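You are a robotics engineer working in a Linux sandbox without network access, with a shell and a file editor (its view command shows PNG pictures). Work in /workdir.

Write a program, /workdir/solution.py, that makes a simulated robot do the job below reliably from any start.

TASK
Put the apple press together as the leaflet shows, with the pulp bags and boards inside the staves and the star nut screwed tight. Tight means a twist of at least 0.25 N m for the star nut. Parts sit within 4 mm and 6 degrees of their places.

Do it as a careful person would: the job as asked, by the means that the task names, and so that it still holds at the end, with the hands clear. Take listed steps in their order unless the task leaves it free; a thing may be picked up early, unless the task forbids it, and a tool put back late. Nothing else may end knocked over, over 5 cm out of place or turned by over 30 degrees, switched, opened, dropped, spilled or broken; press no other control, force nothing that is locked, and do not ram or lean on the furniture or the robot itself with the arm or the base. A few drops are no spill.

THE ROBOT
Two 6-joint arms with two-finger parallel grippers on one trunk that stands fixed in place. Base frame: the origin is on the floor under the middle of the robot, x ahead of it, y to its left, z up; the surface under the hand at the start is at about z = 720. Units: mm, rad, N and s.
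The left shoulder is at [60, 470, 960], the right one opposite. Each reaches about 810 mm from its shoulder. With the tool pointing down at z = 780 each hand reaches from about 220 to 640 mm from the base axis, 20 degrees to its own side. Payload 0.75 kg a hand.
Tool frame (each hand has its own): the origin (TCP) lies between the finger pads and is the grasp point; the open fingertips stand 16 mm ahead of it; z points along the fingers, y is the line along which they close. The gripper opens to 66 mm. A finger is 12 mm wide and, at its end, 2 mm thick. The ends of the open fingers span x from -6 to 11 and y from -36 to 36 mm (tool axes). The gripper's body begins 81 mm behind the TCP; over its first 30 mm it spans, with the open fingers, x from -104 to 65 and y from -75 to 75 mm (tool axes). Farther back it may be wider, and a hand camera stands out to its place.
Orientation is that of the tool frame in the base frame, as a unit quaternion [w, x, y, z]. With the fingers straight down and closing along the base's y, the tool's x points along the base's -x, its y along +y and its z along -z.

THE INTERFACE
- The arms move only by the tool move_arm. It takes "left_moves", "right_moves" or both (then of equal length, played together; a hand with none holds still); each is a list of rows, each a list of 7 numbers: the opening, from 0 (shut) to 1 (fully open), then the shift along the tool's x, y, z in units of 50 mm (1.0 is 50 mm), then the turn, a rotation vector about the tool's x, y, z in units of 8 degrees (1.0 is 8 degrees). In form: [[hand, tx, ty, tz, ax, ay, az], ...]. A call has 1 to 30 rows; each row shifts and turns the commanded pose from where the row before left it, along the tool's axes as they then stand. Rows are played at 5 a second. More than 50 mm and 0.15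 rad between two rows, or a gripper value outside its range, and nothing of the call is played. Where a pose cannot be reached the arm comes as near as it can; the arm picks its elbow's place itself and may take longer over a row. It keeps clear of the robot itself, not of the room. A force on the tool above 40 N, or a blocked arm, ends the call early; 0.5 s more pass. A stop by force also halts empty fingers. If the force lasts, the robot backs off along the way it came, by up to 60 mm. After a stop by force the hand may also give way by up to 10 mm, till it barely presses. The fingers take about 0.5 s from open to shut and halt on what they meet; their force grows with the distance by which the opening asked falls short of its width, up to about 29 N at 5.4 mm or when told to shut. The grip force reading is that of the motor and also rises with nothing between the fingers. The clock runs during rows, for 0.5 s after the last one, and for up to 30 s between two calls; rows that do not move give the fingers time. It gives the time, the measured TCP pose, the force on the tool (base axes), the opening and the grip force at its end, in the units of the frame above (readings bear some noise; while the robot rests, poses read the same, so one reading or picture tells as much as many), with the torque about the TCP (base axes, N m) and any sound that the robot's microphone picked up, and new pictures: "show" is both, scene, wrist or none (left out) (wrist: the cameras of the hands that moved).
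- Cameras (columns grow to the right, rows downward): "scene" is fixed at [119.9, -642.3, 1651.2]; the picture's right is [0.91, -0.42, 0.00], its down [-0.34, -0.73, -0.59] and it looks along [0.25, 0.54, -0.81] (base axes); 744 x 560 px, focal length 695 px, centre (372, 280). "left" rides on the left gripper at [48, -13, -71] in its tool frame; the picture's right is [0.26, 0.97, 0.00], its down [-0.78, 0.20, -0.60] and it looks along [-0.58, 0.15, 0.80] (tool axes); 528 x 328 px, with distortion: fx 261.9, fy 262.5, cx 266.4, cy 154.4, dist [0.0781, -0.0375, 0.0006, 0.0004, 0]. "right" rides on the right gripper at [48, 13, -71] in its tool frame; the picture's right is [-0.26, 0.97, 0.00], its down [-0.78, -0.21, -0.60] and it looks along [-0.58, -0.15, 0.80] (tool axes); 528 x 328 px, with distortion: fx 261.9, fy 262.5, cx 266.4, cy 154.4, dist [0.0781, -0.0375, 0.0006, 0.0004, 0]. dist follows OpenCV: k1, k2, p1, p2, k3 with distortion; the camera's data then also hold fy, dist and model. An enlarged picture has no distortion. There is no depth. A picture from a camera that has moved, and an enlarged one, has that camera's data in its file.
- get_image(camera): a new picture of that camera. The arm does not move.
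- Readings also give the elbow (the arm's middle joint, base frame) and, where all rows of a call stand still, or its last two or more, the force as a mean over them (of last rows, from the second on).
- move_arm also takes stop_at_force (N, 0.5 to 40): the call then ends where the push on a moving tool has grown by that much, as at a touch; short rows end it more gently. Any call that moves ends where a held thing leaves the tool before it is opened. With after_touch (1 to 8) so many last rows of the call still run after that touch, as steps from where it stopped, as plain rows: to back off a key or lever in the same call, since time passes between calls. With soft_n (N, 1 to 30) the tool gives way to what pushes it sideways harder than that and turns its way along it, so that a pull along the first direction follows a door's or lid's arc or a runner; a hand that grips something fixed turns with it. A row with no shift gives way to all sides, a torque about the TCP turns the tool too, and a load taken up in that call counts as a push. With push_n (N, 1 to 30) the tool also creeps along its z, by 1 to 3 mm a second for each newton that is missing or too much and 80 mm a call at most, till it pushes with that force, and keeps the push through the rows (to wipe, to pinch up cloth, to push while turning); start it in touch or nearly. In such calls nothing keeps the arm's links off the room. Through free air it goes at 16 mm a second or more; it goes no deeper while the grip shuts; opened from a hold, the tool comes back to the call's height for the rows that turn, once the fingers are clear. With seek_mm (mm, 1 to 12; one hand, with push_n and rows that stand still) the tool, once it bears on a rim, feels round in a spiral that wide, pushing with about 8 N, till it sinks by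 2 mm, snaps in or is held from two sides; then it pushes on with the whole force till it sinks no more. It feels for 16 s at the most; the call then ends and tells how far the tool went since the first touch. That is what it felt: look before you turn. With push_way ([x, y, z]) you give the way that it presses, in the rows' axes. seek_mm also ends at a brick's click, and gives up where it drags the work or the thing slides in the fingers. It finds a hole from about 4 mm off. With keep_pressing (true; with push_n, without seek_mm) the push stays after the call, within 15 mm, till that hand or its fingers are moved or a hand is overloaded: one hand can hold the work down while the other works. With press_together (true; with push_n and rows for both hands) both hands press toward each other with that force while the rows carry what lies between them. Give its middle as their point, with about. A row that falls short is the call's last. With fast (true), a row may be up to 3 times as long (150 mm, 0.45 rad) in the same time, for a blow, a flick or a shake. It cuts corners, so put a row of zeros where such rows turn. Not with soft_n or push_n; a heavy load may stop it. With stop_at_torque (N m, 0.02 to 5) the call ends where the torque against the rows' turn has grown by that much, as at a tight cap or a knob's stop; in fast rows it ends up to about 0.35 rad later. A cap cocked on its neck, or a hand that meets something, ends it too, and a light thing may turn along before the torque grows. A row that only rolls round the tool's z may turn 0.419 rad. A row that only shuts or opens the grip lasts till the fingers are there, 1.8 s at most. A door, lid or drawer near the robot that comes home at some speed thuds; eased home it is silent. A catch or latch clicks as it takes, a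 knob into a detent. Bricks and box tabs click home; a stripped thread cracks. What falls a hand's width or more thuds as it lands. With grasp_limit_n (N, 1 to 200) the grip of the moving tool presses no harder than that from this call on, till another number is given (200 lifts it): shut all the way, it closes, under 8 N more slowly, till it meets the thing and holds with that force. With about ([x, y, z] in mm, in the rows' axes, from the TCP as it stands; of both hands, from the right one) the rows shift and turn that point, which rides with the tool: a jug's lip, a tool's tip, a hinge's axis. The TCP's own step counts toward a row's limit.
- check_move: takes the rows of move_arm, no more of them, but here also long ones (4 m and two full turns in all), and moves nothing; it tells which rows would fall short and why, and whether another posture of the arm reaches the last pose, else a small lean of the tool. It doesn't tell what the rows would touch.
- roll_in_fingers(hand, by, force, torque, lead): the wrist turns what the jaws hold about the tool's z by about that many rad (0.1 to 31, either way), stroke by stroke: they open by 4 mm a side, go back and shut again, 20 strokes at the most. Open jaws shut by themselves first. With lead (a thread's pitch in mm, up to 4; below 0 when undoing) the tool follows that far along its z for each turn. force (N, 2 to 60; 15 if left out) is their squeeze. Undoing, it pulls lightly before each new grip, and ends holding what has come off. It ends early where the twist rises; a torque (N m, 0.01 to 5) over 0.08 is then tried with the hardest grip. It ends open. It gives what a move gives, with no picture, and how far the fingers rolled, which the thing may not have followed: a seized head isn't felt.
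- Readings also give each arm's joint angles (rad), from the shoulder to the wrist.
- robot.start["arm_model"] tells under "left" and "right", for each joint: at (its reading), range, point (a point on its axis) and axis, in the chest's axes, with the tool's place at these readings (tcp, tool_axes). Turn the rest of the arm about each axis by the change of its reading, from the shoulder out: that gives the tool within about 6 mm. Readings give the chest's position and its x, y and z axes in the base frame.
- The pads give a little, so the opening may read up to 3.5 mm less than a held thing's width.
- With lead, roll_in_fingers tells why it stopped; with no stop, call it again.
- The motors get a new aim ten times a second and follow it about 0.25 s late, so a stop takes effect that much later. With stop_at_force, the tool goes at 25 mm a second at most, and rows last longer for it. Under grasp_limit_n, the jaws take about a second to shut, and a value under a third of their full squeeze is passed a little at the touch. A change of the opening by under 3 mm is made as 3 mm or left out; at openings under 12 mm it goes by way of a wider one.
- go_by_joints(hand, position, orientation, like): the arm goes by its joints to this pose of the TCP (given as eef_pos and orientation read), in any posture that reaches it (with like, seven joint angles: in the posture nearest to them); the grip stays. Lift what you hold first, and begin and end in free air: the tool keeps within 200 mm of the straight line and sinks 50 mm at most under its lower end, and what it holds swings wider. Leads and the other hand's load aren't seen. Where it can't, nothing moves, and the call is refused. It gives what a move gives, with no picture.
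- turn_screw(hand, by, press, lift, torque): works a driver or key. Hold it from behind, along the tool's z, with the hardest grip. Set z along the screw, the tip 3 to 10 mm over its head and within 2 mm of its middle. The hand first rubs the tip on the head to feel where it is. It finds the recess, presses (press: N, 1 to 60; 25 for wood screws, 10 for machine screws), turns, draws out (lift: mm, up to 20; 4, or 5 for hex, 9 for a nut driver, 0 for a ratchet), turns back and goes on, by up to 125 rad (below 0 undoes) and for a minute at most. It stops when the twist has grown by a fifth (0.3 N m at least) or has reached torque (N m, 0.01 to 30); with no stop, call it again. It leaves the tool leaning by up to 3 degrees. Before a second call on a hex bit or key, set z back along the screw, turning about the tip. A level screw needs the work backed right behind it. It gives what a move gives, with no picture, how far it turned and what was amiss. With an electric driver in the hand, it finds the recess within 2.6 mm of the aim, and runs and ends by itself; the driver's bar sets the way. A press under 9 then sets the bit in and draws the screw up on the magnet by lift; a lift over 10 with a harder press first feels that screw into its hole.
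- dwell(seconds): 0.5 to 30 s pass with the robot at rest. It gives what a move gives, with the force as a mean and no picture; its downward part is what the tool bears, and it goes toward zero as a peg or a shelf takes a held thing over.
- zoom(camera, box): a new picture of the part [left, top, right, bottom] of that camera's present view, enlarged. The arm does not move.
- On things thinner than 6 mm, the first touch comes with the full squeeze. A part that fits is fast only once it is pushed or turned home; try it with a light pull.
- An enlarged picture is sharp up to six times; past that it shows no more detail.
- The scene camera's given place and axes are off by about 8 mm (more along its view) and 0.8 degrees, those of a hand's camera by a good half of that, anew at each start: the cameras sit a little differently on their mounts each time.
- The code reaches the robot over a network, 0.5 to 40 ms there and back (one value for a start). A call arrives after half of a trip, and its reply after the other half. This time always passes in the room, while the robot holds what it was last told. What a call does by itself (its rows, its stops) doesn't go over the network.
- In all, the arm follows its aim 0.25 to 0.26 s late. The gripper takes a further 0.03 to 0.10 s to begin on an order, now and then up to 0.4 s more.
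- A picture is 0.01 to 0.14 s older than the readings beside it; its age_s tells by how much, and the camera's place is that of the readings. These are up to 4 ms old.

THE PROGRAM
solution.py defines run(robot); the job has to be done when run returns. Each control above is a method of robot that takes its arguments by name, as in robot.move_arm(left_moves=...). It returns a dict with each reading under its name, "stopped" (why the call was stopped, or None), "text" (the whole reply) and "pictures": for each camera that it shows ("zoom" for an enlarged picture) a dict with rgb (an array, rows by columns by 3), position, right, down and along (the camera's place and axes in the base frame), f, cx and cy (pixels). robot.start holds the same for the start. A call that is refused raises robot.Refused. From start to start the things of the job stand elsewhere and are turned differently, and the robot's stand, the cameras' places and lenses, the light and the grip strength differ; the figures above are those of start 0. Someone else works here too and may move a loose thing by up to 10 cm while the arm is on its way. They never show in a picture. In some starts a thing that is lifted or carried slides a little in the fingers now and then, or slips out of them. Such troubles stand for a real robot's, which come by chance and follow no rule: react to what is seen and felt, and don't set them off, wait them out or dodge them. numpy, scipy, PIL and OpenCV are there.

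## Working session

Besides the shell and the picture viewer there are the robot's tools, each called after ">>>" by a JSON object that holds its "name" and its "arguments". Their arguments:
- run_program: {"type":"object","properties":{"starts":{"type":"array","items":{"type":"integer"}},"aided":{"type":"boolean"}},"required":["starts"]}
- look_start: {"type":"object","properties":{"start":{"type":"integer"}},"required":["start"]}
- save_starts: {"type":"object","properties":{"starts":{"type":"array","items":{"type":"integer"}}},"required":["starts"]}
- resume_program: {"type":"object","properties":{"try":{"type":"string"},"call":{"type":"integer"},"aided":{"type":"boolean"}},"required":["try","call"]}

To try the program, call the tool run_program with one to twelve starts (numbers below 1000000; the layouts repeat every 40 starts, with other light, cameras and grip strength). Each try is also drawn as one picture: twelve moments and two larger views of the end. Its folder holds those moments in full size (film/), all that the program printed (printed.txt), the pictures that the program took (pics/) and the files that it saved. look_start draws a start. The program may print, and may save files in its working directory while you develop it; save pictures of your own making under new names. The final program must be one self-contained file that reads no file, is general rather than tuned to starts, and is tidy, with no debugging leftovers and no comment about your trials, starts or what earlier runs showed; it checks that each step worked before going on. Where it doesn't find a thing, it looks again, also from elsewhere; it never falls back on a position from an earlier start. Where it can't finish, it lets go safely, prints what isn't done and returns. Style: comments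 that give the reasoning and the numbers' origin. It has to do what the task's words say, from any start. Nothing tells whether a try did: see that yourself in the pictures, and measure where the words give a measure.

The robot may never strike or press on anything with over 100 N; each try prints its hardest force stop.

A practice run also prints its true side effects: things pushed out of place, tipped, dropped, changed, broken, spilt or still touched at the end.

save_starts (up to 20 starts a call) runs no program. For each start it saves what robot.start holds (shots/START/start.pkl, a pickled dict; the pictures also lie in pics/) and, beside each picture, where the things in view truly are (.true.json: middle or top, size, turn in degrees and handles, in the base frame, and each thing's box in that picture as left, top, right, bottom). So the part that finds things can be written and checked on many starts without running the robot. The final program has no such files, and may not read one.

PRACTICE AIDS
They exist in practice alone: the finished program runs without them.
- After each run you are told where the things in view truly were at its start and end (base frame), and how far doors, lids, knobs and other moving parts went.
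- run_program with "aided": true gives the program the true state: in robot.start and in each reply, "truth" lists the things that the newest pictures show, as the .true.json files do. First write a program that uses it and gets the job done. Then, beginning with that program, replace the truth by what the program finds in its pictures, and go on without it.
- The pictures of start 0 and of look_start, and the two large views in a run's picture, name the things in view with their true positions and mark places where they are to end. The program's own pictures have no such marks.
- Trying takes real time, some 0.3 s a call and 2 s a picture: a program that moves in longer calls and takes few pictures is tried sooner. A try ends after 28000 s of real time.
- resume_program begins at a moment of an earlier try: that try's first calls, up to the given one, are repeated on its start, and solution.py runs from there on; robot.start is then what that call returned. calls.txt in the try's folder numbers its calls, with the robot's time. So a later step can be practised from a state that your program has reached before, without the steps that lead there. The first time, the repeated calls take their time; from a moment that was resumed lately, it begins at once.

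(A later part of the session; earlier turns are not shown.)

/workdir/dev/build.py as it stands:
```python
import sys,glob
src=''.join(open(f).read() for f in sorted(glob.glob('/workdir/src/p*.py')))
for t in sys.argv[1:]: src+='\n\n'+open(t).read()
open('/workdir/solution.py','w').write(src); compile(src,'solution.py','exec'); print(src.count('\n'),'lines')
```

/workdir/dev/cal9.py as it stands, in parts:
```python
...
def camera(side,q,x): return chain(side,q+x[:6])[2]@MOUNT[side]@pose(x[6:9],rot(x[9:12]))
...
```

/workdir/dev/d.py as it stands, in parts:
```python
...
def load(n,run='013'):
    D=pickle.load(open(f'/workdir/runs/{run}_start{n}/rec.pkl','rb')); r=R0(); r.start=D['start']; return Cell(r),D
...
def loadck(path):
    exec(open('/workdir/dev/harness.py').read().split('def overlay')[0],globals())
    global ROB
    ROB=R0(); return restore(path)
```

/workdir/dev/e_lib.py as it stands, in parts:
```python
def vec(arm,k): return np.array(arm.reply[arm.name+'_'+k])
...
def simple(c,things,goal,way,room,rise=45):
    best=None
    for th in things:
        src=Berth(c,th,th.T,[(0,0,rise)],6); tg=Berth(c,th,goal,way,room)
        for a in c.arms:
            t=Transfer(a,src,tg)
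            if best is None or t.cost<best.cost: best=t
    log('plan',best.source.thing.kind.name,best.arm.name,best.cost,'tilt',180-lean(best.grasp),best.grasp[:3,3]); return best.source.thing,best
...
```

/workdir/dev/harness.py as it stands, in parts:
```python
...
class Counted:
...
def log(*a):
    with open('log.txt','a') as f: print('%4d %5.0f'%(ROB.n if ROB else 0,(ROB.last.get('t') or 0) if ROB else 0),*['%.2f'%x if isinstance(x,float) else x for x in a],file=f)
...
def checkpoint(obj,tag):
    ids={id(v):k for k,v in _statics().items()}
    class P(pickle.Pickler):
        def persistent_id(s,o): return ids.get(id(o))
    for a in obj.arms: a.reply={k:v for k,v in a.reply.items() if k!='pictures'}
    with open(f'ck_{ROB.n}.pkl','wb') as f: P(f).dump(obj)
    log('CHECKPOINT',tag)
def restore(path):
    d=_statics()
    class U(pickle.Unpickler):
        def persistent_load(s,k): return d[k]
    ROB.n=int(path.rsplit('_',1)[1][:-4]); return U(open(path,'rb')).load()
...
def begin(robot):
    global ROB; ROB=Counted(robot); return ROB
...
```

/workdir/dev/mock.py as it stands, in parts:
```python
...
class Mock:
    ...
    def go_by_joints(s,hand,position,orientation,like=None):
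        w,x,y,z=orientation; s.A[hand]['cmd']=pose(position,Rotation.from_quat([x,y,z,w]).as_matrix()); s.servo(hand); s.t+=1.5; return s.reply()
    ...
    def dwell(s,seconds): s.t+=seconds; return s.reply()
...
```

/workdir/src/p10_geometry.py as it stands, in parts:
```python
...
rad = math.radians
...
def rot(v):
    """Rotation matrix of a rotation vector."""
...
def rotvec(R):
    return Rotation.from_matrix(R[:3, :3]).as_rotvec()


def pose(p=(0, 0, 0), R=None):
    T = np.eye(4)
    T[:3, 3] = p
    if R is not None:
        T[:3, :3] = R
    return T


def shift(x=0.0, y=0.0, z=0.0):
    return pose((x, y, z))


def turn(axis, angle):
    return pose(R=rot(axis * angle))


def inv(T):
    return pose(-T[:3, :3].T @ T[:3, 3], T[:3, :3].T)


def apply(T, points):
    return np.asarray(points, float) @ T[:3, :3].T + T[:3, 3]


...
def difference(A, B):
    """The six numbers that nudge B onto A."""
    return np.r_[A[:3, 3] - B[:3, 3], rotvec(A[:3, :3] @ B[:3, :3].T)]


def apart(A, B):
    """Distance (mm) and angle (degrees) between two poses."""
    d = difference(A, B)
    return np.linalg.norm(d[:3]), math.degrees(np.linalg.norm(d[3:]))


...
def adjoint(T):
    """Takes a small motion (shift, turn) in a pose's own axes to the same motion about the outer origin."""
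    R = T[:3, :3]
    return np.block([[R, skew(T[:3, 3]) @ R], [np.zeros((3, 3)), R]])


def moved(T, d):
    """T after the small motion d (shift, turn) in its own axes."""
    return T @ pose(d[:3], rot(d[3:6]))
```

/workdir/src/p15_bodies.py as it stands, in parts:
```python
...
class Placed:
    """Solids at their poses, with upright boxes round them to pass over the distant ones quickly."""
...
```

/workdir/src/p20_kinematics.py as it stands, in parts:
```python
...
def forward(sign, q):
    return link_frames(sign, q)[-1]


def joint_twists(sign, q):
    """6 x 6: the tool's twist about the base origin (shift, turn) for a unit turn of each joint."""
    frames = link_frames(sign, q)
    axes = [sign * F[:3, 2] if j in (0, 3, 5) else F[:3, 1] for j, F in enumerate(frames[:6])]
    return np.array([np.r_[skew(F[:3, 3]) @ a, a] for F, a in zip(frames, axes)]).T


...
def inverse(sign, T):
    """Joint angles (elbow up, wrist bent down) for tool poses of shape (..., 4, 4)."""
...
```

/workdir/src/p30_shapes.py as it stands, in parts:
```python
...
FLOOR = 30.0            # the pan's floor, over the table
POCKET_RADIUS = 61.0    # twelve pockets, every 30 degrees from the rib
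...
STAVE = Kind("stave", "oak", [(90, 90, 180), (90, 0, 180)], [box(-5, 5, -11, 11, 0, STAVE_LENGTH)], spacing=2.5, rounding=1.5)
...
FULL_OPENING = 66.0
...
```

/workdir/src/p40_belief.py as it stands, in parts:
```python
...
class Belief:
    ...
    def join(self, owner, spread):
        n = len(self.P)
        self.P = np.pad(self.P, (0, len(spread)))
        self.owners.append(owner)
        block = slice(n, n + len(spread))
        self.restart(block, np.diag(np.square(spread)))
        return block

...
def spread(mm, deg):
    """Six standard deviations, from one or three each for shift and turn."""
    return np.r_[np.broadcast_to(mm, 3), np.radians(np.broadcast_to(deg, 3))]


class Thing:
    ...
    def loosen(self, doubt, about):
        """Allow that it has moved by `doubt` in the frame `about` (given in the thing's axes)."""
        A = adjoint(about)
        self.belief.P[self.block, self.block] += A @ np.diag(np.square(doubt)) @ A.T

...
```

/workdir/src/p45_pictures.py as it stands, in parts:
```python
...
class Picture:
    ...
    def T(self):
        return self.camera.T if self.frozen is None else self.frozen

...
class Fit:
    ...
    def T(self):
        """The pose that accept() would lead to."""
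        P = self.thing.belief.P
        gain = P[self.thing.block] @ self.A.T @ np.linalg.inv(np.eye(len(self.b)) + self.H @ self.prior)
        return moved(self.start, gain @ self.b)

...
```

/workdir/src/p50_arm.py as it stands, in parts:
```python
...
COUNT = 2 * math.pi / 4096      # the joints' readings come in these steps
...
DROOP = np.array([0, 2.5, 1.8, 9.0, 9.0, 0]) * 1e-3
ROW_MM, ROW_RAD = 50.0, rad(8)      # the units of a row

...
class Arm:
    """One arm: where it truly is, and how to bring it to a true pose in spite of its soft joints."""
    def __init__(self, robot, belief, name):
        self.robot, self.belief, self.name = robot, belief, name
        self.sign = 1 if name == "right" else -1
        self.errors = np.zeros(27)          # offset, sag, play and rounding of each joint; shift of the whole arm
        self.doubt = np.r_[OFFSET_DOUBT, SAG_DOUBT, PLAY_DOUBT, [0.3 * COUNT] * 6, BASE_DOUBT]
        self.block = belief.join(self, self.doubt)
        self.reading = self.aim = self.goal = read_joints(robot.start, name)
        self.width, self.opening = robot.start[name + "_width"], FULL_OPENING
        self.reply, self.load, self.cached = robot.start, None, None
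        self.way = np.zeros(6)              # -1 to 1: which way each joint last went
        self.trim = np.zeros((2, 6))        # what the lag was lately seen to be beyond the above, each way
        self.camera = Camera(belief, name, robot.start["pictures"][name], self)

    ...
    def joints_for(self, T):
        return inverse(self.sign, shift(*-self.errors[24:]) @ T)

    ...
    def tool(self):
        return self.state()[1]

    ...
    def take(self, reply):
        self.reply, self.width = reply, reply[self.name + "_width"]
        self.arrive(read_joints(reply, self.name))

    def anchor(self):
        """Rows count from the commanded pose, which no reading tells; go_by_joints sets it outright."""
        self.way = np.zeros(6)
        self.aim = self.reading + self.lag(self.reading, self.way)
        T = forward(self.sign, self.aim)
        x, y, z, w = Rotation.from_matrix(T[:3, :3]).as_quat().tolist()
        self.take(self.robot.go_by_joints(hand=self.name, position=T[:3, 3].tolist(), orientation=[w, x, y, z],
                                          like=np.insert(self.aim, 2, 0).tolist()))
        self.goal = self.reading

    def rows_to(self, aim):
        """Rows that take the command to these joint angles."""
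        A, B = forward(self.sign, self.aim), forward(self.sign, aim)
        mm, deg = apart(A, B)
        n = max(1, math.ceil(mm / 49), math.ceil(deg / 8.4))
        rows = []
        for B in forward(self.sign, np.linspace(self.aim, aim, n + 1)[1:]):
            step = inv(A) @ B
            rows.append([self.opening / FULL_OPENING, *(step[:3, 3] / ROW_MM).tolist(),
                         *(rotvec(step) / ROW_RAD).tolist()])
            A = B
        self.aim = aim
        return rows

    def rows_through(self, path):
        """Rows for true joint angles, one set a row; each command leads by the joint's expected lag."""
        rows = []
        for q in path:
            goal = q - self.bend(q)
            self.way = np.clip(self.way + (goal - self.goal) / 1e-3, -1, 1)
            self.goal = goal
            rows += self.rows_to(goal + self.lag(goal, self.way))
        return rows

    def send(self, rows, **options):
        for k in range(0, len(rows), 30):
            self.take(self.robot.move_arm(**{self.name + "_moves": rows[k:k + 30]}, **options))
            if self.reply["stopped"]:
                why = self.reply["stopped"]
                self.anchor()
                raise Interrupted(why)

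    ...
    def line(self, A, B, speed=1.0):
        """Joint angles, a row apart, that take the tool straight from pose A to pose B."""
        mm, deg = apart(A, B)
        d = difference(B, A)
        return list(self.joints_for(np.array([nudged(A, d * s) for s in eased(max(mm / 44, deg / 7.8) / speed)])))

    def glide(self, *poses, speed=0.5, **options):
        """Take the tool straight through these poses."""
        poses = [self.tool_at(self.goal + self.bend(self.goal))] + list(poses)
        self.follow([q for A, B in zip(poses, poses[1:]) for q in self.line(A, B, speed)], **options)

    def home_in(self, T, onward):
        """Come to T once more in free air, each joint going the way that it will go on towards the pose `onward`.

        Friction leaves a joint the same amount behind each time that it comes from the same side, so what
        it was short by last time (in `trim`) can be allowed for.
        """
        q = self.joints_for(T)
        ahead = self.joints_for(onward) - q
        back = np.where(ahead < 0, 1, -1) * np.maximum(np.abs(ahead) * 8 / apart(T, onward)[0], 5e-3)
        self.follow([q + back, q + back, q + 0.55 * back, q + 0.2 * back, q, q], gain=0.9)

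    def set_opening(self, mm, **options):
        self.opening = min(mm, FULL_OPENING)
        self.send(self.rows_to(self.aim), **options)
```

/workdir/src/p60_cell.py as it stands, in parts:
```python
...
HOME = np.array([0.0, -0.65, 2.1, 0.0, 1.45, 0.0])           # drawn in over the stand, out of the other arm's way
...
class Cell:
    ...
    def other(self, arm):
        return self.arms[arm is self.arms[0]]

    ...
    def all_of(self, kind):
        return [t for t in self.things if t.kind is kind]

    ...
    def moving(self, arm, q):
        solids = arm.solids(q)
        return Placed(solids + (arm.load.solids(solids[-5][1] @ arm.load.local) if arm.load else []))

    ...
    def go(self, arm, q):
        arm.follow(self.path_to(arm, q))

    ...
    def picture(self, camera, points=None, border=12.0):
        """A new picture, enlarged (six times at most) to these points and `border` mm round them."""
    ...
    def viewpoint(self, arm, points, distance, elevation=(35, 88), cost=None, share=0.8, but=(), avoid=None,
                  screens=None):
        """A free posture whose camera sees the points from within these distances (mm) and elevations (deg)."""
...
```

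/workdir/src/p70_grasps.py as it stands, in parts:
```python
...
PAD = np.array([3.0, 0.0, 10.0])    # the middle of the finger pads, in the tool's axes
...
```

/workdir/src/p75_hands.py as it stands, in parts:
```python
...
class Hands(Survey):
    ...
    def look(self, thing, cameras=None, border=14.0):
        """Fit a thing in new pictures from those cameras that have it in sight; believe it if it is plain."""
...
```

View /tmp/v.png

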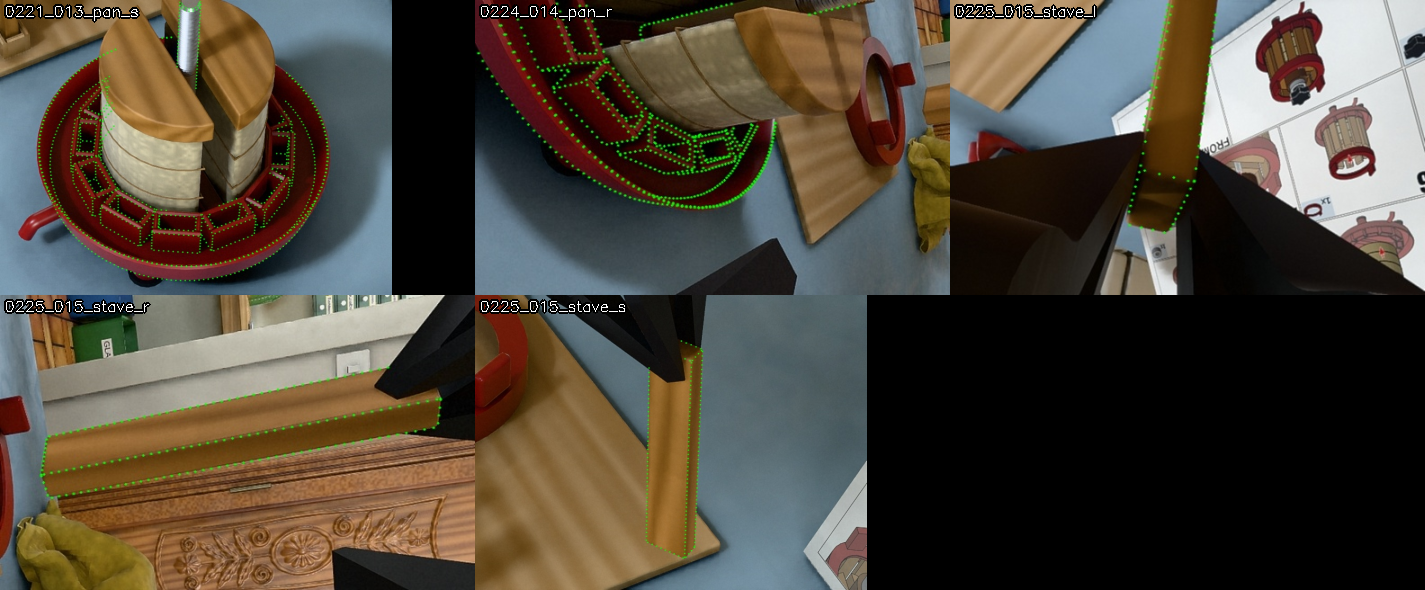

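```bash
cd /workdir; cat > dev/t_e3.py <<'EOF'
def run(robot):
    r=begin(robot); c=restore('/workdir/runs/016_start0/ck_210.pkl'); rng=np.random.default_rng(1)
    try:
        th,tr=simple(c,[t for t in c.all_of(STAVE) if not t.seated],c.pan.T@turn(Z,rad(270))@shift(POCKET_RADIUS,0,FLOOR),[(0,0,23),(0,0,135)],3)
        arm=tr.arm; other=c.other(arm); G=tr.goal; P=tr.target.T
        def at(x,y,z,**k): arm.glide(G@shift(x,y,z)@inv(th.local),**k)
        def o(): d=difference(th.T,G); R=G[:3,:3]; return R.T@d[:3],np.degrees(R.T@d[3:])
        c.go(other,HOME); c.take(th,tr); c.go(arm,arm.joints_for(shift(z=135)@G@inv(th.local)))
        pts=apply(P,[[6,-12,20],[6,12,20],[6,0,80]]); avoid=Placed([s for z in (0,135) for s in c.moving(arm,arm.joints_for(shift(z=z)@G@inv(th.local))).pairs])
        q=c.viewpoint(other,pts,(150,260),(15,50),lambda T,q:8*(T[:,:3,2]@P[:3,0]),1.0,[th],avoid); c.go(other,q); log('observer',apply(inv(G),other.camera.T[:3,3]),'own',apply(inv(G),arm.camera.T[:3,3]))
        c.look(th); at(0,0,135); at(0,0,30); c.look(th); c.tr=tr; tr.source.known={}; tr.target.known={}; tr.source.grasps=tr.target.grasps=None; checkpoint(c,'hover')
        for k in range(40):
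            x,y=rng.uniform(-1.6,1.6),rng.uniform(-2.5,2.5)
            at(x,y,21,speed=.15,gain=.3); l0=th.local; th.loosen(spread(.2,(.2,1.5,.2)),inv(th.local)@shift(*PAD)); c.look(th,[arm.camera,other.camera]); a=o(); slip=np.degrees(difference(th.local,l0)[4])
            if k<3: cv2.imwrite('dbg/tip%d.png'%k,c.picture(other.camera,apply(P,[[0,-12,20],[0,12,20]]),8).rgb[...,::-1])
            at(x,y,12.5,speed=.1,gain=0); b=o(); log('TRIAL slip before %.2f'%slip,a[0],'CAUGHT' if b[0][2]>15.5 else 'in',b[0],vec(arm,'wrist_force')[2])
            at(x,y,28,speed=.2,gain=0)
    except Exception: log(traceback.format_exc()); print('FAILED')
EOF
python dev/build.py dev/harness.py dev/e_lib.py dev/t_e3.py
```

```text
1982 lines
```

>>> {"name": "resume_program", "arguments": {"try": "016_start0", "call": 210}}

```text
start 0: the program ran to its end; ended at 508 s after 228 calls; force stops 0; side effects: press stave is still touched; picture: runs/019_start0/film.png
truly, at the start (base frame, mm): apple press pan middle [442.0, -40.0, 810.0], turned -90.0 degrees; oak stave middle [329.0, 339.0, 789.0], turned -88.0 degrees; oak stave middle [330.0, 295.0, 789.0], turned -88.0 degrees; oak stave middle [332.0, 251.0, 789.0], turned -88.0 degrees; oak stave middle [334.0, 207.0, 789.0], turned -88.0 degrees; oak stave middle [335.0, 163.0, 789.0], turned -88.0 degrees; oak stave middle [337.0, 119.0, 789.0], turned -88.0 degrees; oak stave middle [391.0, 341.0, 789.0], turned -88.0 degrees; oak stave middle [392.0, 297.0, 789.0], turned -88.0 degrees; oak stave middle [394.0, 253.0, 789.0], turned -88.0 degrees; oak stave middle [396.0, 209.0, 789.0], turned -88.0 degrees; oak stave middle [397.0, 165.0, 789.0], turned -88.0 degrees; oak stave middle [399.0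, 121.0, 789.0], turned -88.0 degrees; basket hoop middle [513.0, 311.0, 751.0], turned 115.0 degrees; pulp bag middle [328.0, -243.0, 771.0], turned -90.0 degrees; half-round pressing board middle [521.0, -243.0, 737.0], turned -90.0 degrees
truly, at the end (base frame, mm): apple press pan middle [442.0, -40.0, 810.0], turned -90.0 degrees; oak stave middle [329.0, 339.0, 789.0], turned -88.0 degrees; oak stave middle [330.0, 295.0, 789.0], turned -88.0 degrees; oak stave middle [332.0, 251.0, 789.0], turned -88.0 degrees; oak stave middle [334.0, 207.0, 789.0], turned -88.0 degrees; oak stave middle [335.0, 163.0, 789.0], turned -88.0 degrees; oak stave middle [387.0, -38.0, 838.0], turned 89.0 degrees; oak stave middle [391.0, 341.0, 789.0], turned -88.0 degrees; oak stave middle [392.0, 297.0, 789.0], turned -88.0 degrees; oak stave middle [394.0, 253.0, 789.0], turned -88.0 degrees; oak stave middle [396.0, 209.0, 789.0], turned -88.0 degrees; oak stave middle [397.0, 165.0, 789.0], turned -88.0 degrees; oak stave middle [399.0, 121.0, 789.0], turned -88.0 degrees; basket hoop middle [513.0, 311.0, 751.0], turned 115.0 degrees; pulp bag middle [481.0, -40.0, 792.0], turned -89.0 degrees; half-round pressing board middle [483.0, -40.0, 843.0], turned -90.0 degrees
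```

```bash
cd /workdir; grep -v ' fit ' runs/019_start0/log.txt | cut -c11-150 | sed 's/  */ /g'
```

```text
 plan stave left 0.64 tilt 24.00 [ -0. -6.81 119.92]
 home_in left before [ 0.91 -0.22 2.57] after [-0.1 -0.3 -0.21] [-0.04 -0.18 0.18] counts [ 0.56 -0.07 0.47 -0.5 -1.31 3.25]
 opening 0 -> 8.80 grip 29.3 force [-0.2 -0.4 4.7]
 observer [212.65 7.99 183.5 ] own [-11.68 5.11 331.56]
 CHECKPOINT hover
 TRIAL slip before 0.32 [-0.09 2.46 19.56] in [ 1.57 0.44 11. ] 0.50
 TRIAL slip before -0.11 [ 0.69 2.2 20.84] in [-0.13 2. 12.75] 2.00
 TRIAL slip before -0.03 [ 0.42 -0.04 20.77] in [ 1.02 0.57 13.62] 3.40
 TRIAL slip before 0.21 [ 3. 0.05 19.96] CAUGHT [-0.19 0.79 16.46] 5.70
 TRIAL slip before 0.17 [-0.92 -2. 21.36] CAUGHT [-1.81 1.18 17.17] 5.90
 TRIAL slip before 0.30 [ 0.25 2.17 22.42] in [ 0.57 -0.12 12.01] 3.50
 TRIAL slip before 0.90 [-0.09 4.65 22.87] in [-0.24 1.71 13.29] 0.70
 TRIAL slip before 0.05 [ 0.08 0.64 22.8 ] in [ 0.18 0.13 12.94] 2.40
 TRIAL slip before 0.99 [-0.08 1.07 20.28] in [ 0.23 0.55 13.57] 0.20
 TRIAL slip before 1.17 [ 0.75 0.19 17.01] in [ 0.71 0.8 14.73] -0.80
 TRIAL slip before 1.28 [-0.03 1.98 25.55] in [ 0.78 0.92 14.57] 0.70
 TRIAL slip before 0.95 [ 0.95 3.24 19.4 ] CAUGHT [ 0.16 3.26 16.35] 4.50
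 TRIAL slip before -0.13 [ 1.88 1.27 21.32] CAUGHT [ 0.32 2.2 18.62] 0.00
 TRIAL slip before -0.50 [-0.61 -1.73 23.28] CAUGHT [-0.57 -0.18 18.64] 0.50
 TRIAL slip before 0.13 [-0.44 1.92 19.51] in [-1.38 3.35 14.34] -0.40
 TRIAL slip before -0.24 [ 1.2 -2.17 21.18] CAUGHT [-0.7 2.17 18.85] 8.70
 TRIAL slip before -1.74 [ 1.31 -1.32 20.17] CAUGHT [-0.7 1.62 16.01] 1.00
 TRIAL slip before -0.11 [-0.18 1.05 20.6 ] in [-0.38 0.02 10.62] 0.00
 TRIAL slip before 0.57 [ 0.4 1.88 18.58] in [-0.42 0.7 12.67] 1.30
 TRIAL slip before 0.43 [ 0.14 -0.09 23.8 ] CAUGHT [ 0.38 2.49 17.95] 10.60
 TRIAL slip before -1.77 [ 1.24 -1.58 19.97] in [-0.89 1.19 14.78] -0.70
 TRIAL slip before 0.18 [ 0.45 -0.25 21.37] in [-0.15 0.88 12.28] 2.60
 TRIAL slip before 1.27 [ 1.18 2.57 20.22] in [ 0.14 1.4 13.54] -0.50
 TRIAL slip before 0.53 [-1.27 5.02 20.82] CAUGHT [-1.86 6.22 19.21] 4.70
 TRIAL slip before -0.15 [ 0.75 1.88 20.34] in [-1.38 1.53 12.42] 1.30
 TRIAL slip before 0.21 [ 1.07 2.59 22.69] CAUGHT [-0.26 3.31 16.29] 8.00
 TRIAL slip before -0.03 [-0.61 1.21 20.4 ] in [-2.07 1.63 13.28] 1.70
 TRIAL slip before 0.05 [-0. -0.72 21.76] CAUGHT [-1.1 2.45 16.47] 7.10
 TRIAL slip before 1.12 [ 2.59 5.11 22.36] CAUGHT [ 1.2 4.92 18.77] 3.10
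 TRIAL slip before -0.24 [ 1.21 -0.73 20.9 ] in [-0.56 1.25 14.18] 1.10
 TRIAL slip before 0.77 [-1.99 -0.48 21.71] in [-0.39 0.37 14.21] 1.10
 TRIAL slip before 0.54 [-0.73 4.15 23. ] CAUGHT [-2.56 4.02 18.08] 8.80
 TRIAL slip before -0.46 [ 2.48 0.37 23.29] CAUGHT [ 0.21 -0.24 18.69] 3.00
 TRIAL slip before -0.21 [-0.2 2.18 21.63] in [-1.32 0.76 11.32] 0.60
 TRIAL slip before 0.68 [ 2.07 4.96 19.3 ] CAUGHT [ 1.34 4.66 19.6 ] 5.00
 TRIAL slip before -0.16 [-1.1 -0.73 18.57] CAUGHT [-1.14 -0.13 17.06] 6.30
 TRIAL slip before 0.27 [ 1.82 0.87 22.1 ] CAUGHT [ 3.56 0.9 17.75] 8.90
 TRIAL slip before -0.31 [ 0.83 -2.24 23.55] CAUGHT [ 0.03 -1.4 19.13] 3.20
 TRIAL slip before -0.09 [ 1.09 2.11 20.87] CAUGHT [-1.39 4.55 17.94] 10.70
 TRIAL slip before -0.33 [ 1.75 1.8 18.9 ] CAUGHT [-0.54 5.02 18.6 ] 7.30
```

```bash
cd /workdir; ls runs/019_start0/*.pkl; cat > dev/t_e4.py <<'EOF'
def run(robot):
    r=begin(robot); c=restore(glob.glob('/workdir/runs/019_start0/ck_*.pkl')[0]); arm=c.arms[0]; D=[]
    try:
        arm.glide(shift(z=40)@arm.tool@shift(0,0,0)); a0=arm.aim.copy(); log(a0); T0_=forward(-1,a0)
        def rec(tag): D.append((tag,(arm.aim-a0)/COUNT,(arm.reading-a0)/COUNT,difference(forward(-1,arm.reading)@arm.load.local,forward(-1,arm.aim)@arm.load.local)[:3]))
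        def step(tag,*counts,**k):
            rows=[]
            for n in counts: rows+=arm.rows_to(a0+np.array(n)*COUNT)
            arm.send(rows,**k); rec(tag)
        def down(tag,zs,**k):
            rows=[]
            for z in zs: rows+=arm.rows_to(inverse(-1,shift(z=z)@T0_))
            arm.send(rows,**k); rec(tag)
        o=np.ones(6)
        for k in range(8): step('still',0*o)
        for k in range(4): arm.take(r.dwell(seconds=1)); rec('dwell')
        for k in range(4): step('still10',*[0*o]*10)
        for name,zs in (('slow',np.linspace(15,0,16)),('mid',np.linspace(15,0,6)),('fast',[15,7,0])):
            for k in range(7): down('up',[15,15]); down(name,zs)
        for k in range(7): down('up',[15,15]); down('saf',np.linspace(15,0,6),stop_at_force=30)
        for k in range(7):
            down('up',[15,15]); arm.aim=a0; x,y,z,w=Rotation.from_matrix(T0_[:3,:3]).as_quat().tolist()
            arm.take(r.go_by_joints(hand='left',position=T0_[:3,3].tolist(),orientation=[w,x,y,z],like=np.insert(a0,2,0).tolist())); rec('gbj')
        for k in range(24): down('creep',[-.5*k])
    except Exception: log(traceback.format_exc()); print('FAILED')
    pickle.dump(D,open('D.pkl','wb'))
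import glob
EOF
python dev/build.py dev/harness.py dev/e_lib.py dev/t_e4.py; grep CHECK runs/019_start0/log.txt
```

```text
runs/019_start0/ck_234.pkl
1991 lines
 234     0 CHECKPOINT hover
```

>>> {"name": "resume_program", "arguments": {"try": "019_start0", "call": 234}}

```text
start 0: the program ran to its end; ended at 484 s after 111 calls; force stops 0; side effects: press stave is still touched; picture: runs/020_start0/film.png
truly, at the start (base frame, mm): apple press pan middle [442.0, -40.0, 810.0], turned -90.0 degrees; oak stave middle [329.0, 339.0, 789.0], turned -88.0 degrees; oak stave middle [330.0, 295.0, 789.0], turned -88.0 degrees; oak stave middle [332.0, 251.0, 789.0], turned -88.0 degrees; oak stave middle [334.0, 207.0, 789.0], turned -88.0 degrees; oak stave middle [335.0, 163.0, 789.0], turned -88.0 degrees; oak stave middle [337.0, 119.0, 789.0], turned -88.0 degrees; oak stave middle [391.0, 341.0, 789.0], turned -88.0 degrees; oak stave middle [392.0, 297.0, 789.0], turned -88.0 degrees; oak stave middle [394.0, 253.0, 789.0], turned -88.0 degrees; oak stave middle [396.0, 209.0, 789.0], turned -88.0 degrees; oak stave middle [397.0, 165.0, 789.0], turned -88.0 degrees; oak stave middle [399.0, 121.0, 789.0], turned -88.0 degrees; basket hoop middle [513.0, 311.0, 751.0], turned 115.0 degrees; pulp bag middle [328.0, -243.0, 771.0], turned -90.0 degrees; half-round pressing board middle [521.0, -243.0, 737.0], turned -90.0 degrees
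truly, at the end (base frame, mm): apple press pan middle [442.0, -40.0, 810.0], turned -90.0 degrees; oak stave middle [329.0, 339.0, 789.0], turned -88.0 degrees; oak stave middle [330.0, 295.0, 789.0], turned -88.0 degrees; oak stave middle [332.0, 251.0, 789.0], turned -88.0 degrees; oak stave middle [334.0, 207.0, 789.0], turned -88.0 degrees; oak stave middle [335.0, 163.0, 789.0], turned -88.0 degrees; oak stave middle [393.0, -43.0, 895.0], turned 91.0 degrees; oak stave middle [391.0, 341.0, 789.0], turned -88.0 degrees; oak stave middle [392.0, 297.0, 789.0], turned -88.0 degrees; oak stave middle [394.0, 253.0, 789.0], turned -88.0 degrees; oak stave middle [396.0, 209.0, 789.0], turned -88.0 degrees; oak stave middle [397.0, 165.0, 789.0], turned -88.0 degrees; oak stave middle [399.0, 121.0, 789.0], turned -88.0 degrees; basket hoop middle [513.0, 311.0, 751.0], turned 115.0 degrees; pulp bag middle [481.0, -40.0, 792.0], turned -89.0 degrees; half-round pressing board middle [483.0, -40.0, 843.0], turned -90.0 degrees
```

```bash
cd /workdir; cat runs/020_start0/log.txt | cut -c1-200; python - <<'EOF'
import pickle,numpy as np
np.set_printoptions(precision=1,suppress=True,linewidth=200)
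D=pickle.load(open('runs/020_start0/D.pkl','rb'))
for tag in dict.fromkeys(d[0] for d in D):
    if tag=='up': continue
    S=[d for d in D if d[0]==tag]; L=np.array([d[2]-d[1] for d in S]); P=np.array([d[3] for d in S])
    print(tag,'lag',L.mean(0),'sd',L.std(0),'tip',P.mean(0),'sd',P.std(0))
    if tag in('still','creep','still10'):
        for j in range(6): print('   ',j,' '.join('%d'%round(x) for x in L[:,j]-L[0,j]))
EOF
```

```text
 235   349 [0.93 0.66 0.93 0.24 1.17 2.45]
still lag [-1.7 26.   7.3 -0.5  0.5 -2.2] sd [0.  1.1 0.7 0.  0.  0. ] tip [ -3.5   7.9 -29. ] sd [0.3 0.4 1.3]
    0 0 0 0 0 0 0 0 0
    1 0 0 -2 -2 -2 -2 -3 -3
    2 0 -1 -1 -1 -1 -2 -2 -2
    3 0 0 0 0 0 0 0 0
    4 0 0 0 0 0 0 0 0
    5 0 0 0 0 0 0 0 0
dwell lag [-1.7 24.   5.3 -0.5  1.  -2.2] sd [0.  0.4 0.4 0.  0.5 0. ] tip [ -2.8   6.9 -26. ] sd [0.1 0.2 0.5]
still10 lag [-1.7 21.5  4.1 -0.5  1.5 -2.2] sd [0.  1.1 0.5 0.  0.  0. ] tip [ -2.2   6.2 -23. ] sd [0.3 0.3 1.2]
    0 0 0 0 0
    1 0 -1 -1 -3
    2 0 0 -1 -1
    3 0 0 0 0
    4 0 0 0 0
    5 0 0 0 0
slow lag [ 2.  17.6 -1.4 -3.8  5.7  5.6] sd [2.2 1.4 2.1 0.7 1.5 2.5] tip [ -3.7   3.9 -16.8] sd [1.3 1.5 2.1]
mid lag [ 6.  14.9  0.6 -5.5  4.1 10.6] sd [0.5 0.6 2.1 0.  1.3 1.2] tip [ -6.4   2.2 -15.4] sd [0.3 0.6 1.3]
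fast lag [ 6.8 13.1  4.  -5.5  2.1 11.3] sd [0.5 0.5 1.2 0.  0.7 0.9] tip [ -7.3   2.1 -15.5] sd [0.4 0.5 0.8]
saf lag [ 7.7 10.6  7.4 -5.5 -0.2 11.8] sd [0.5 1.  1.8 0.  1.  0. ] tip [ -8.    1.8 -14.8] sd [0.5 0.3 0.9]
gbj lag [ 1.3  9.6 -0.9 -2.6  5.5  1.1] sd [0.  0.3 1.4 0.3 1.1 0.5] tip [-2.5  3.  -9.5] sd [0.3 0.3 0.8]
creep lag [ 1.3 10.1 -1.2 -2.5  4.4  2. ] sd [0.  0.6 1.8 0.6 1.1 0.5] tip [-2.3  2.6 -9.6] sd [0.3 0.5 0.8]
    0 0 0 0 0 0 0 0 0 0 0 0 0 0 0 0 0 0 0 0 0 0 0 0 0
    1 0 0 0 0 0 0 0 0 1 1 1 1 0 0 0 0 0 0 0 0 0 2 2 2
    2 0 -1 -1 -2 -3 -2 -2 -3 -4 -3 -4 -5 -5 -6 -7 -4 -5 -2 -3 -4 -5 -6 -7 -5
    3 0 0 0 0 0 -1 -1 -1 -1 -1 -1 1 1 1 0 0 0 0 0 0 0 1 1 0
    4 0 1 2 2 3 0 1 2 2 0 1 2 3 2 3 1 2 0 1 2 3 2 3 0
    5 0 0 1 1 1 0 1 1 1 1 2 1 1 2 2 1 1 2 1 1 1 2 2 2
```

```bash
cd /workdir; python - <<'EOF'
import pickle,numpy as np
np.set_printoptions(precision=1,suppress=True,linewidth=200)
D=pickle.load(open('runs/020_start0/D.pkl','rb'))
for k in range(16,86,2):
    u,d=D[k],D[k+1]; print('%5s'%d[0],np.round(u[2]-u[1]).astype(int),u[3],'|',np.round(d[2]-d[1]).astype(int),d[3])
EOF
```

```text
 slow [-1 19  9  1  0 -2] [ -3.6   5.7 -23.5] | [-1 20 -1 -2  6  2] [ -2.    5.2 -18.8]
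 slow [-1 18 11  1  0 -1] [ -4.1   6.3 -23.7] | [-1 19  1 -3  6  3] [ -2.1   6.1 -19. ]
 slow [ 1 18 11  0  0  0] [ -5.4   5.6 -23.7] | [ 1 19  3 -3  3  4] [ -3.5   4.8 -19.9]
 slow [ 1 16 11  0  0  0] [ -5.2   5.3 -21.9] | [ 1 17 -2 -3  7  6] [ -3.1   4.  -15.5]
 slow [ 1 16  7 -1  1  2] [ -4.1   4.4 -19.7] | [ 3 17 -3 -4  8  8] [ -4.5   3.2 -15.1]
 slow [ 3 15  6 -1  2  4] [ -5.7   3.3 -18.3] | [ 4 17 -2 -4  6  8] [ -5.    2.4 -15.5]
 slow [ 4 15  8 -1  1  4] [ -6.8   3.2 -19.4] | [ 5 16 -3 -4  7  9] [ -5.7   1.7 -14.1]
  mid [ 5 15  9 -2  0  6] [ -7.3   2.9 -19.9] | [ 5 16 -1 -5  6 10] [ -5.7   2.4 -15.2]
  mid [ 5 14 11 -2 -2  7] [ -7.2   2.8 -19.9] | [ 5 16  4 -5  3  9] [ -6.2   3.3 -17.7]
  mid [ 5 14 13 -2 -2  4] [ -7.6   3.6 -21. ] | [ 6 15  1 -5  4 10] [ -6.4   1.8 -15.2]
  mid [ 6 14 11 -2 -2  7] [ -8.    2.3 -19.9] | [ 6 15 -1 -5  6 12] [ -6.5   1.7 -14.3]
  mid [ 6 14 13 -2 -2  7] [ -8.6   3.1 -21.1] | [ 6 15 -1 -5  6 12] [ -6.5   1.7 -14.3]
  mid [ 6 13 11 -2  0  7] [ -8.5   2.9 -19.2] | [ 6 15  4 -5  3 10] [ -6.9   2.6 -16.8]
  mid [ 6 13 13 -2 -2  6] [ -8.4   2.9 -20.1] | [ 6 14  1 -5  4 12] [ -6.4   1.7 -14.2]
 fast [ 6 13 15 -2 -2  7] [ -9.    3.7 -21.3] | [ 6 14  4 -5  3 10] [ -6.8   2.5 -15.9]
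 fast [ 6 13 15 -2 -2  8] [ -9.1   3.7 -21.3] | [ 6 14  6 -5  2 10] [ -7.1   2.9 -16.9]
 fast [ 6 12 16 -2 -4  7] [ -8.6   3.2 -20.7] | [ 6 14  3 -5  4 12] [ -6.9   2.4 -15.4]
 fast [ 6 12 13 -2 -2  7] [ -8.4   2.8 -19.2] | [ 7 13  4 -5  2 12] [ -7.3   1.5 -14.8]
 fast [ 7 12 16 -2 -4  7] [ -9.4   2.7 -20.7] | [ 7 13  6 -5  2 12] [ -7.9   2.2 -16. ]
 fast [ 7 12 15 -2 -2  7] [ -9.7   3.1 -20.3] | [ 7 13  3 -5  3 12] [ -7.3   1.4 -14.3]
 fast [ 7 12 17 -2 -5  7] [ -9.4   2.7 -21.1] | [ 7 13  5 -5  2 12] [ -7.6   1.9 -15.4]
  saf [ 7 10 16 -2 -5  7] [ -8.9   2.1 -18.7] | [ 7 13  6 -5  1 12] [ -7.6   1.9 -15.8]
  saf [ 7 10 19 -2 -5  7] [ -9.8   3.2 -20.4] | [ 7 11  5 -5  2 12] [ -7.4   1.6 -13.5]
  saf [ 7 10 17 -2 -4  7] [ -9.5   2.8 -19.4] | [ 7 11  9 -5  0 12] [ -7.9   2.4 -15.6]
  saf [ 7  9 17 -2 -5  8] [ -9.2   2.3 -18.3] | [ 7 11  8 -5  0 12] [ -7.6   2.  -15. ]
  saf [ 7  9 19 -2 -5  8] [ -9.7   3.1 -19.5] | [ 8 10  7 -5  1 12] [ -8.4   1.3 -13.6]
  saf [ 8  9 19 -2 -5  7] [-10.5   2.6 -19.5] | [ 8 10 10 -5 -1 12] [ -8.6   1.8 -15.1]
  saf [ 8  9 19 -3 -6  9] [ -9.9   2.5 -19.4] | [ 8 10 10 -5 -1 12] [ -8.6   1.8 -15.1]
  gbj [ 8  8 22 -3 -7  8] [-10.3   3.1 -20.1] | [ 1  9 -1 -3  6  2] [-2.   2.9 -8.4]
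  gbj [ 1  8 14  1 -2 -2] [ -4.8   4.4 -15.7] | [ 1 10 -1 -2  6  1] [-2.4  2.8 -9.3]
  gbj [ 1  8  7  1  1 -1] [ -3.9   2.8 -12. ] | [ 1 10 -3 -2  8  2] [-2.5  2.7 -8.4]
  gbj [ 1  8 11  1  0 -4] [ -4.5   4.  -14.2] | [ 1 10  1 -2  6  1] [ -3.    3.5 -10.5]
  gbj [ 1  8 13  1 -2 -1] [ -4.6   4.  -15.2] | [ 1 10  1 -2  4  1] [ -2.4   2.8 -10.2]
  gbj [ 1  9  9  1  0 -1] [ -4.2   3.3 -14. ] | [ 1 10 -1 -2  6  1] [-2.4  2.8 -9.3]
  gbj [ 1  9  9  1  1 -1] [ -4.5   3.7 -14.1] | [ 1 10  1 -2  6  1] [ -3.    3.5 -10.5]
```

```bash
cd /workdir; cat > /tmp/a.py <<'EOF'
exec(open('/workdir/dev/d.py').read())
c=loadck('/workdir/runs/019_start0/ck_234.pkl'); arm=c.arms[0]; print('at checkpoint lag',(arm.reading-arm.aim)/COUNT,'trim',arm.trim/COUNT)
a0=arm.aim=np.array([0.93,0.66,0.93,0.24,1.17,2.45]); T0=forward(-1,a0)
for dec in (2,3,4):
  C=T0.copy(); arm.aim=a0
  for name,zs in (('slow',np.linspace(15,0,16)),('mid',np.linspace(15,0,6)),('fast',[15,7,0])):
    for k in range(7):
        for z in [15,15]+list(zs):
            for r in arm.rows_to(inverse(-1,shift(z=z)@T0)):
                r=np.round(r,dec); C=C@pose(r[1:4]*50,rot(r[4:]*rad(8)))
    print(dec,name,C[:3,3]-T0[:3,3],(inverse(-1,C)-a0)/COUNT)
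print(arm.rows_to(inverse(-1,shift(z=1)@T0)))
EOF
python /tmp/a.py; sed -n 250,256p runs/020_start0/calls.txt
```

```text
at checkpoint lag [-1.8   4.32 -1.62 -1.71  1.24  1.6 ] trim [[ 0.49 -0.75  2.87  2.16  1.12 -0.44]
 [ 1.47 -0.26  0.68 -2.67  0.43  1.24]]
2 slow [  4.07   1.85 -12.31] [ -5.35   4.46  18.86   4.59 -21.35 -11.82]
2 mid [ 7.3  11.21 -8.84] [-15.55 -12.62  41.49   9.22 -24.2  -24.23]
2 fast [ 3.81 11.17 -9.01] [-12.1  -18.83  52.75   8.48 -29.95 -21.94]
3 slow [-0.34  2.04 -0.6 ] [-1.16 -5.76 11.49  1.04 -5.29 -2.72]
3 mid [-0.71  2.51 -0.45] [-1.15 -7.6  14.42  1.15 -6.34 -2.98]
3 fast [-1.07  2.65 -0.16] [-0.89 -8.67 15.65  1.07 -6.57 -2.76]
4 slow [0.24 0.11 0.15] [-0.31  0.16 -0.62  0.08  0.52 -0.21]
4 mid [0.31 0.14 0.14] [-0.41  0.21 -0.69  0.11  0.56 -0.31]
4 fast [0.31 0.17 0.13] [-0.43  0.13 -0.52  0.13  0.47 -0.35]
[[0.0, 0.008595844395586028, -0.0009464043214416052, -0.01803373998890038, -8.68078405130511e-16, -3.975693351829396e-16, -4.230544393898207e-16]]
250 368.8 s move_arm
251 371.3 s move_arm
252 372.2 s move_arm
253 376.0 s move_arm
254 376.9 s move_arm
255 380.6 s move_arm
256 381.6 s move_arm
```

```bash
cd /workdir; cat > dev/sub.py <<'EOF'
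def sub(f,a,b):
    f='/workdir/'+f; s=open(f).read(); assert s.count(a)==1,(f,s.count(a),a); open(f,'w').write(s.replace(a,b))
def cut(f,a,z,b=''):
    "replace from the start of text a up to (not including) text z"
    f='/workdir/'+f; s=open(f).read(); i=s.index(a); j=s.index(z,i) if z else len(s); open(f,'w').write(s[:i]+b+s[j:])
EOF
python - <<'EOF'
exec(open('/workdir/dev/sub.py').read())
f='src/p50_arm.py'
cut(f,'    def rows_to(self, aim):','    def rows_through','''    def rows_to(self, aim):
        """Rows that take the command to these joint angles.  They count to three decimals only."""
        mm, deg = apart(self.command, forward(self.sign, aim))
        n = max(1, math.ceil(mm / 48), math.ceil(deg / 8.3))
        rows = []
        for B in forward(self.sign, np.linspace(self.aim, aim, n + 1)[1:]):
            step = inv(self.command) @ B
            row = np.round(np.r_[step[:3, 3] / ROW_MM, rotvec(step) / ROW_RAD], 3)
            self.command = moved(self.command, row * np.repeat([ROW_MM, ROW_RAD], 3))
            rows.append([self.opening / FULL_OPENING] + row.tolist())
        self.aim = aim
        return rows

''')
sub(f,'''        T = forward(self.sign, self.aim)
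        x, y, z, w''','''        T = self.command = forward(self.sign, self.aim)
        x, y, z, w''')
sub(f,'''        self.width, self.opening = robot.start''','''        self.command = forward(self.sign, self.aim)
        self.width, self.opening = robot.start''')
cut(f,'    def home_in(','    def set_opening','''    def inch(self, T, point, way, short, within):
        """Go along `way` (a unit vector) till the tool is `short` mm before the pose T, a step to a call.

        `point` (tool axes) is kept within so many mm of its line.  The joints stick and slip by about three
        counts, the shoulder and the elbow by far more where they turn back.  So these two only ever go on, and
        the light joints take out what each reading shows to be amiss.  Returns whether that worked.
        """
        across = np.eye(3) - np.outer(way, way)
        for _ in range(24):
            at = self.tool @ shift(*point)
            miss = difference(T @ shift(*point), at)
            left, aside = miss[:3] @ way - short, np.linalg.norm(across @ miss[:3])
            if left < 0.8 and aside < within:
                return True
            step = np.clip(left - 3 * max(aside - within, 0), 0, max(2.0, left / 2.5))
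            J = adjoint(shift(*-at[:3, 3])) @ joint_twists(self.sign, self.q)
            W = np.block([[across + 0.3 * np.outer(way, way), np.zeros((3, 3))], [np.zeros((3, 3)), 35 * np.eye(3)]])
            miss[:3] = across @ miss[:3]
            change = (np.linalg.solve(J, np.r_[step * way, 0, 0, 0])
                      + 0.7 * np.linalg.solve(J.T @ W @ W @ J + np.diag(STICKINESS ** 2), J.T @ W @ W @ miss))
            self.send(self.rows_to(self.aim + change))
            self.goal = self.reading
            self.way = np.clip(self.way + change / 2e-3, -1, 1)
        return False

''')
sub(f,"ROW_MM, ROW_RAD = 50.0","STICKINESS = np.array([100, 900, 500, 80, 80, 30])      # mm of miss that a rad of each joint's correction is worth\nROW_MM, ROW_RAD = 50.0")
EOF
cat > dev/t_e4.py <<'EOF'
def run(robot):
    r=begin(robot); c=restore('/workdir/runs/019_start0/ck_234.pkl'); arm=c.arms[0]; other=c.arms[1]; th=arm.load; tr=c.tr; G=tr.goal
    def at(x,y,z,**k): arm.glide(G@shift(x,y,z)@inv(th.local),**k)
    def o(): d=difference(th.T,G); R=G[:3,:3]; return R.T@d[:3],np.degrees(R.T@d[3:])
    tk=Arm.take; trace=[]
    def take(s,rep): tk(s,rep); trace.append(o()[0])
    Arm.take=take
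    try:
        arm.anchor(); arm.trim*=0; at(0,0,60); a0=arm.aim.copy(); T0_=forward(-1,a0)
        for k in range(5):
            arm.send([r_ for z in [15,15]+list(np.linspace(15,0,16)) for r_ in arm.rows_to(inverse(-1,shift(z=z)@T0_))]); log('drift',(arm.reading-arm.aim)/COUNT)
        for k,(x,y) in enumerate([(0,0)]*8+[(1,0),(-1,0),(0,1),(0,-1),(0,2),(0,-2),(1.6,0),(-1.6,0)]*2+[(0,3),(0,-3)]):
            at(x,y,45,speed=.3,gain=0); l0=th.local; th.loosen(spread(.2,(.2,1.5,.2)),inv(th.local)@shift(*PAD)); c.look(th,[arm.camera,other.camera]); slip=np.degrees(difference(th.local,l0)[4])
            at(x,y,32,speed=.2,gain=0); del trace[:]; ok=arm.inch(G@shift(x,y,0)@inv(th.local),th.local[:3,3],-Z,21,.6); a=o(); n=len(trace)
            if k<3: log(' '.join('(%.1f %.1f %.0f)'%tuple(t) for t in trace))
            q=arm.aim+arm.joints_for(shift(z=-8)@arm.tool)-arm.q; arm.send([r_ for s in np.linspace(arm.aim,q,5)[1:] for r_ in arm.rows_to(s)]); arm.goal=arm.reading
            b=o(); log('TRIAL',(x,y),'slip %.1f'%slip,ok,n,*a,'CAUGHT' if b[0][2]>15.8 else 'in',b[0])
    except Exception: log(traceback.format_exc()); print('FAILED')
EOF
python dev/build.py dev/harness.py dev/t_e4.py; sed -i 's/^def restore(path):/def vec(arm,k): return np.array(arm.reply[arm.name+"_"+k])\ndef restore(path):/' dev/harness.py
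```

```text
1958 lines
```

>>> {"name": "resume_program", "arguments": {"try": "019_start0", "call": 234}}

```text
start 0: the program ran to its end; ended at 743 s after 494 calls; force stops 0; side effects: press stave is still touched; picture: runs/021_start0/film.png
truly, at the start (base frame, mm): apple press pan middle [442.0, -40.0, 810.0], turned -90.0 degrees; oak stave middle [329.0, 339.0, 789.0], turned -88.0 degrees; oak stave middle [330.0, 295.0, 789.0], turned -88.0 degrees; oak stave middle [332.0, 251.0, 789.0], turned -88.0 degrees; oak stave middle [334.0, 207.0, 789.0], turned -88.0 degrees; oak stave middle [335.0, 163.0, 789.0], turned -88.0 degrees; oak stave middle [337.0, 119.0, 789.0], turned -88.0 degrees; oak stave middle [391.0, 341.0, 789.0], turned -88.0 degrees; oak stave middle [392.0, 297.0, 789.0], turned -88.0 degrees; oak stave middle [394.0, 253.0, 789.0], turned -88.0 degrees; oak stave middle [396.0, 209.0, 789.0], turned -88.0 degrees; oak stave middle [397.0, 165.0, 789.0], turned -88.0 degrees; oak stave middle [399.0, 121.0, 789.0], turned -88.0 degrees; basket hoop middle [513.0, 311.0, 751.0], turned 115.0 degrees; pulp bag middle [328.0, -243.0, 771.0], turned -90.0 degrees; half-round pressing board middle [521.0, -243.0, 737.0], turned -90.0 degrees
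truly, at the end (base frame, mm): apple press pan middle [442.0, -40.0, 810.0], turned -90.0 degrees; oak stave middle [329.0, 339.0, 789.0], turned -88.0 degrees; oak stave middle [330.0, 295.0, 789.0], turned -88.0 degrees; oak stave middle [332.0, 251.0, 789.0], turned -88.0 degrees; oak stave middle [334.0, 207.0, 789.0], turned -88.0 degrees; oak stave middle [335.0, 163.0, 789.0], turned -88.0 degrees; oak stave middle [391.0, -35.0, 830.0], turned 90.0 degrees; oak stave middle [391.0, 341.0, 789.0], turned -88.0 degrees; oak stave middle [392.0, 297.0, 789.0], turned -88.0 degrees; oak stave middle [394.0, 253.0, 789.0], turned -88.0 degrees; oak stave middle [396.0, 209.0, 789.0], turned -88.0 degrees; oak stave middle [397.0, 165.0, 789.0], turned -88.0 degrees; oak stave middle [399.0, 121.0, 789.0], turned -88.0 degrees; basket hoop middle [513.0, 311.0, 751.0], turned 115.0 degrees; pulp bag middle [481.0, -40.0, 792.0], turned -89.0 degrees; half-round pressing board middle [483.0, -40.0, 843.0], turned -90.0 degrees
```

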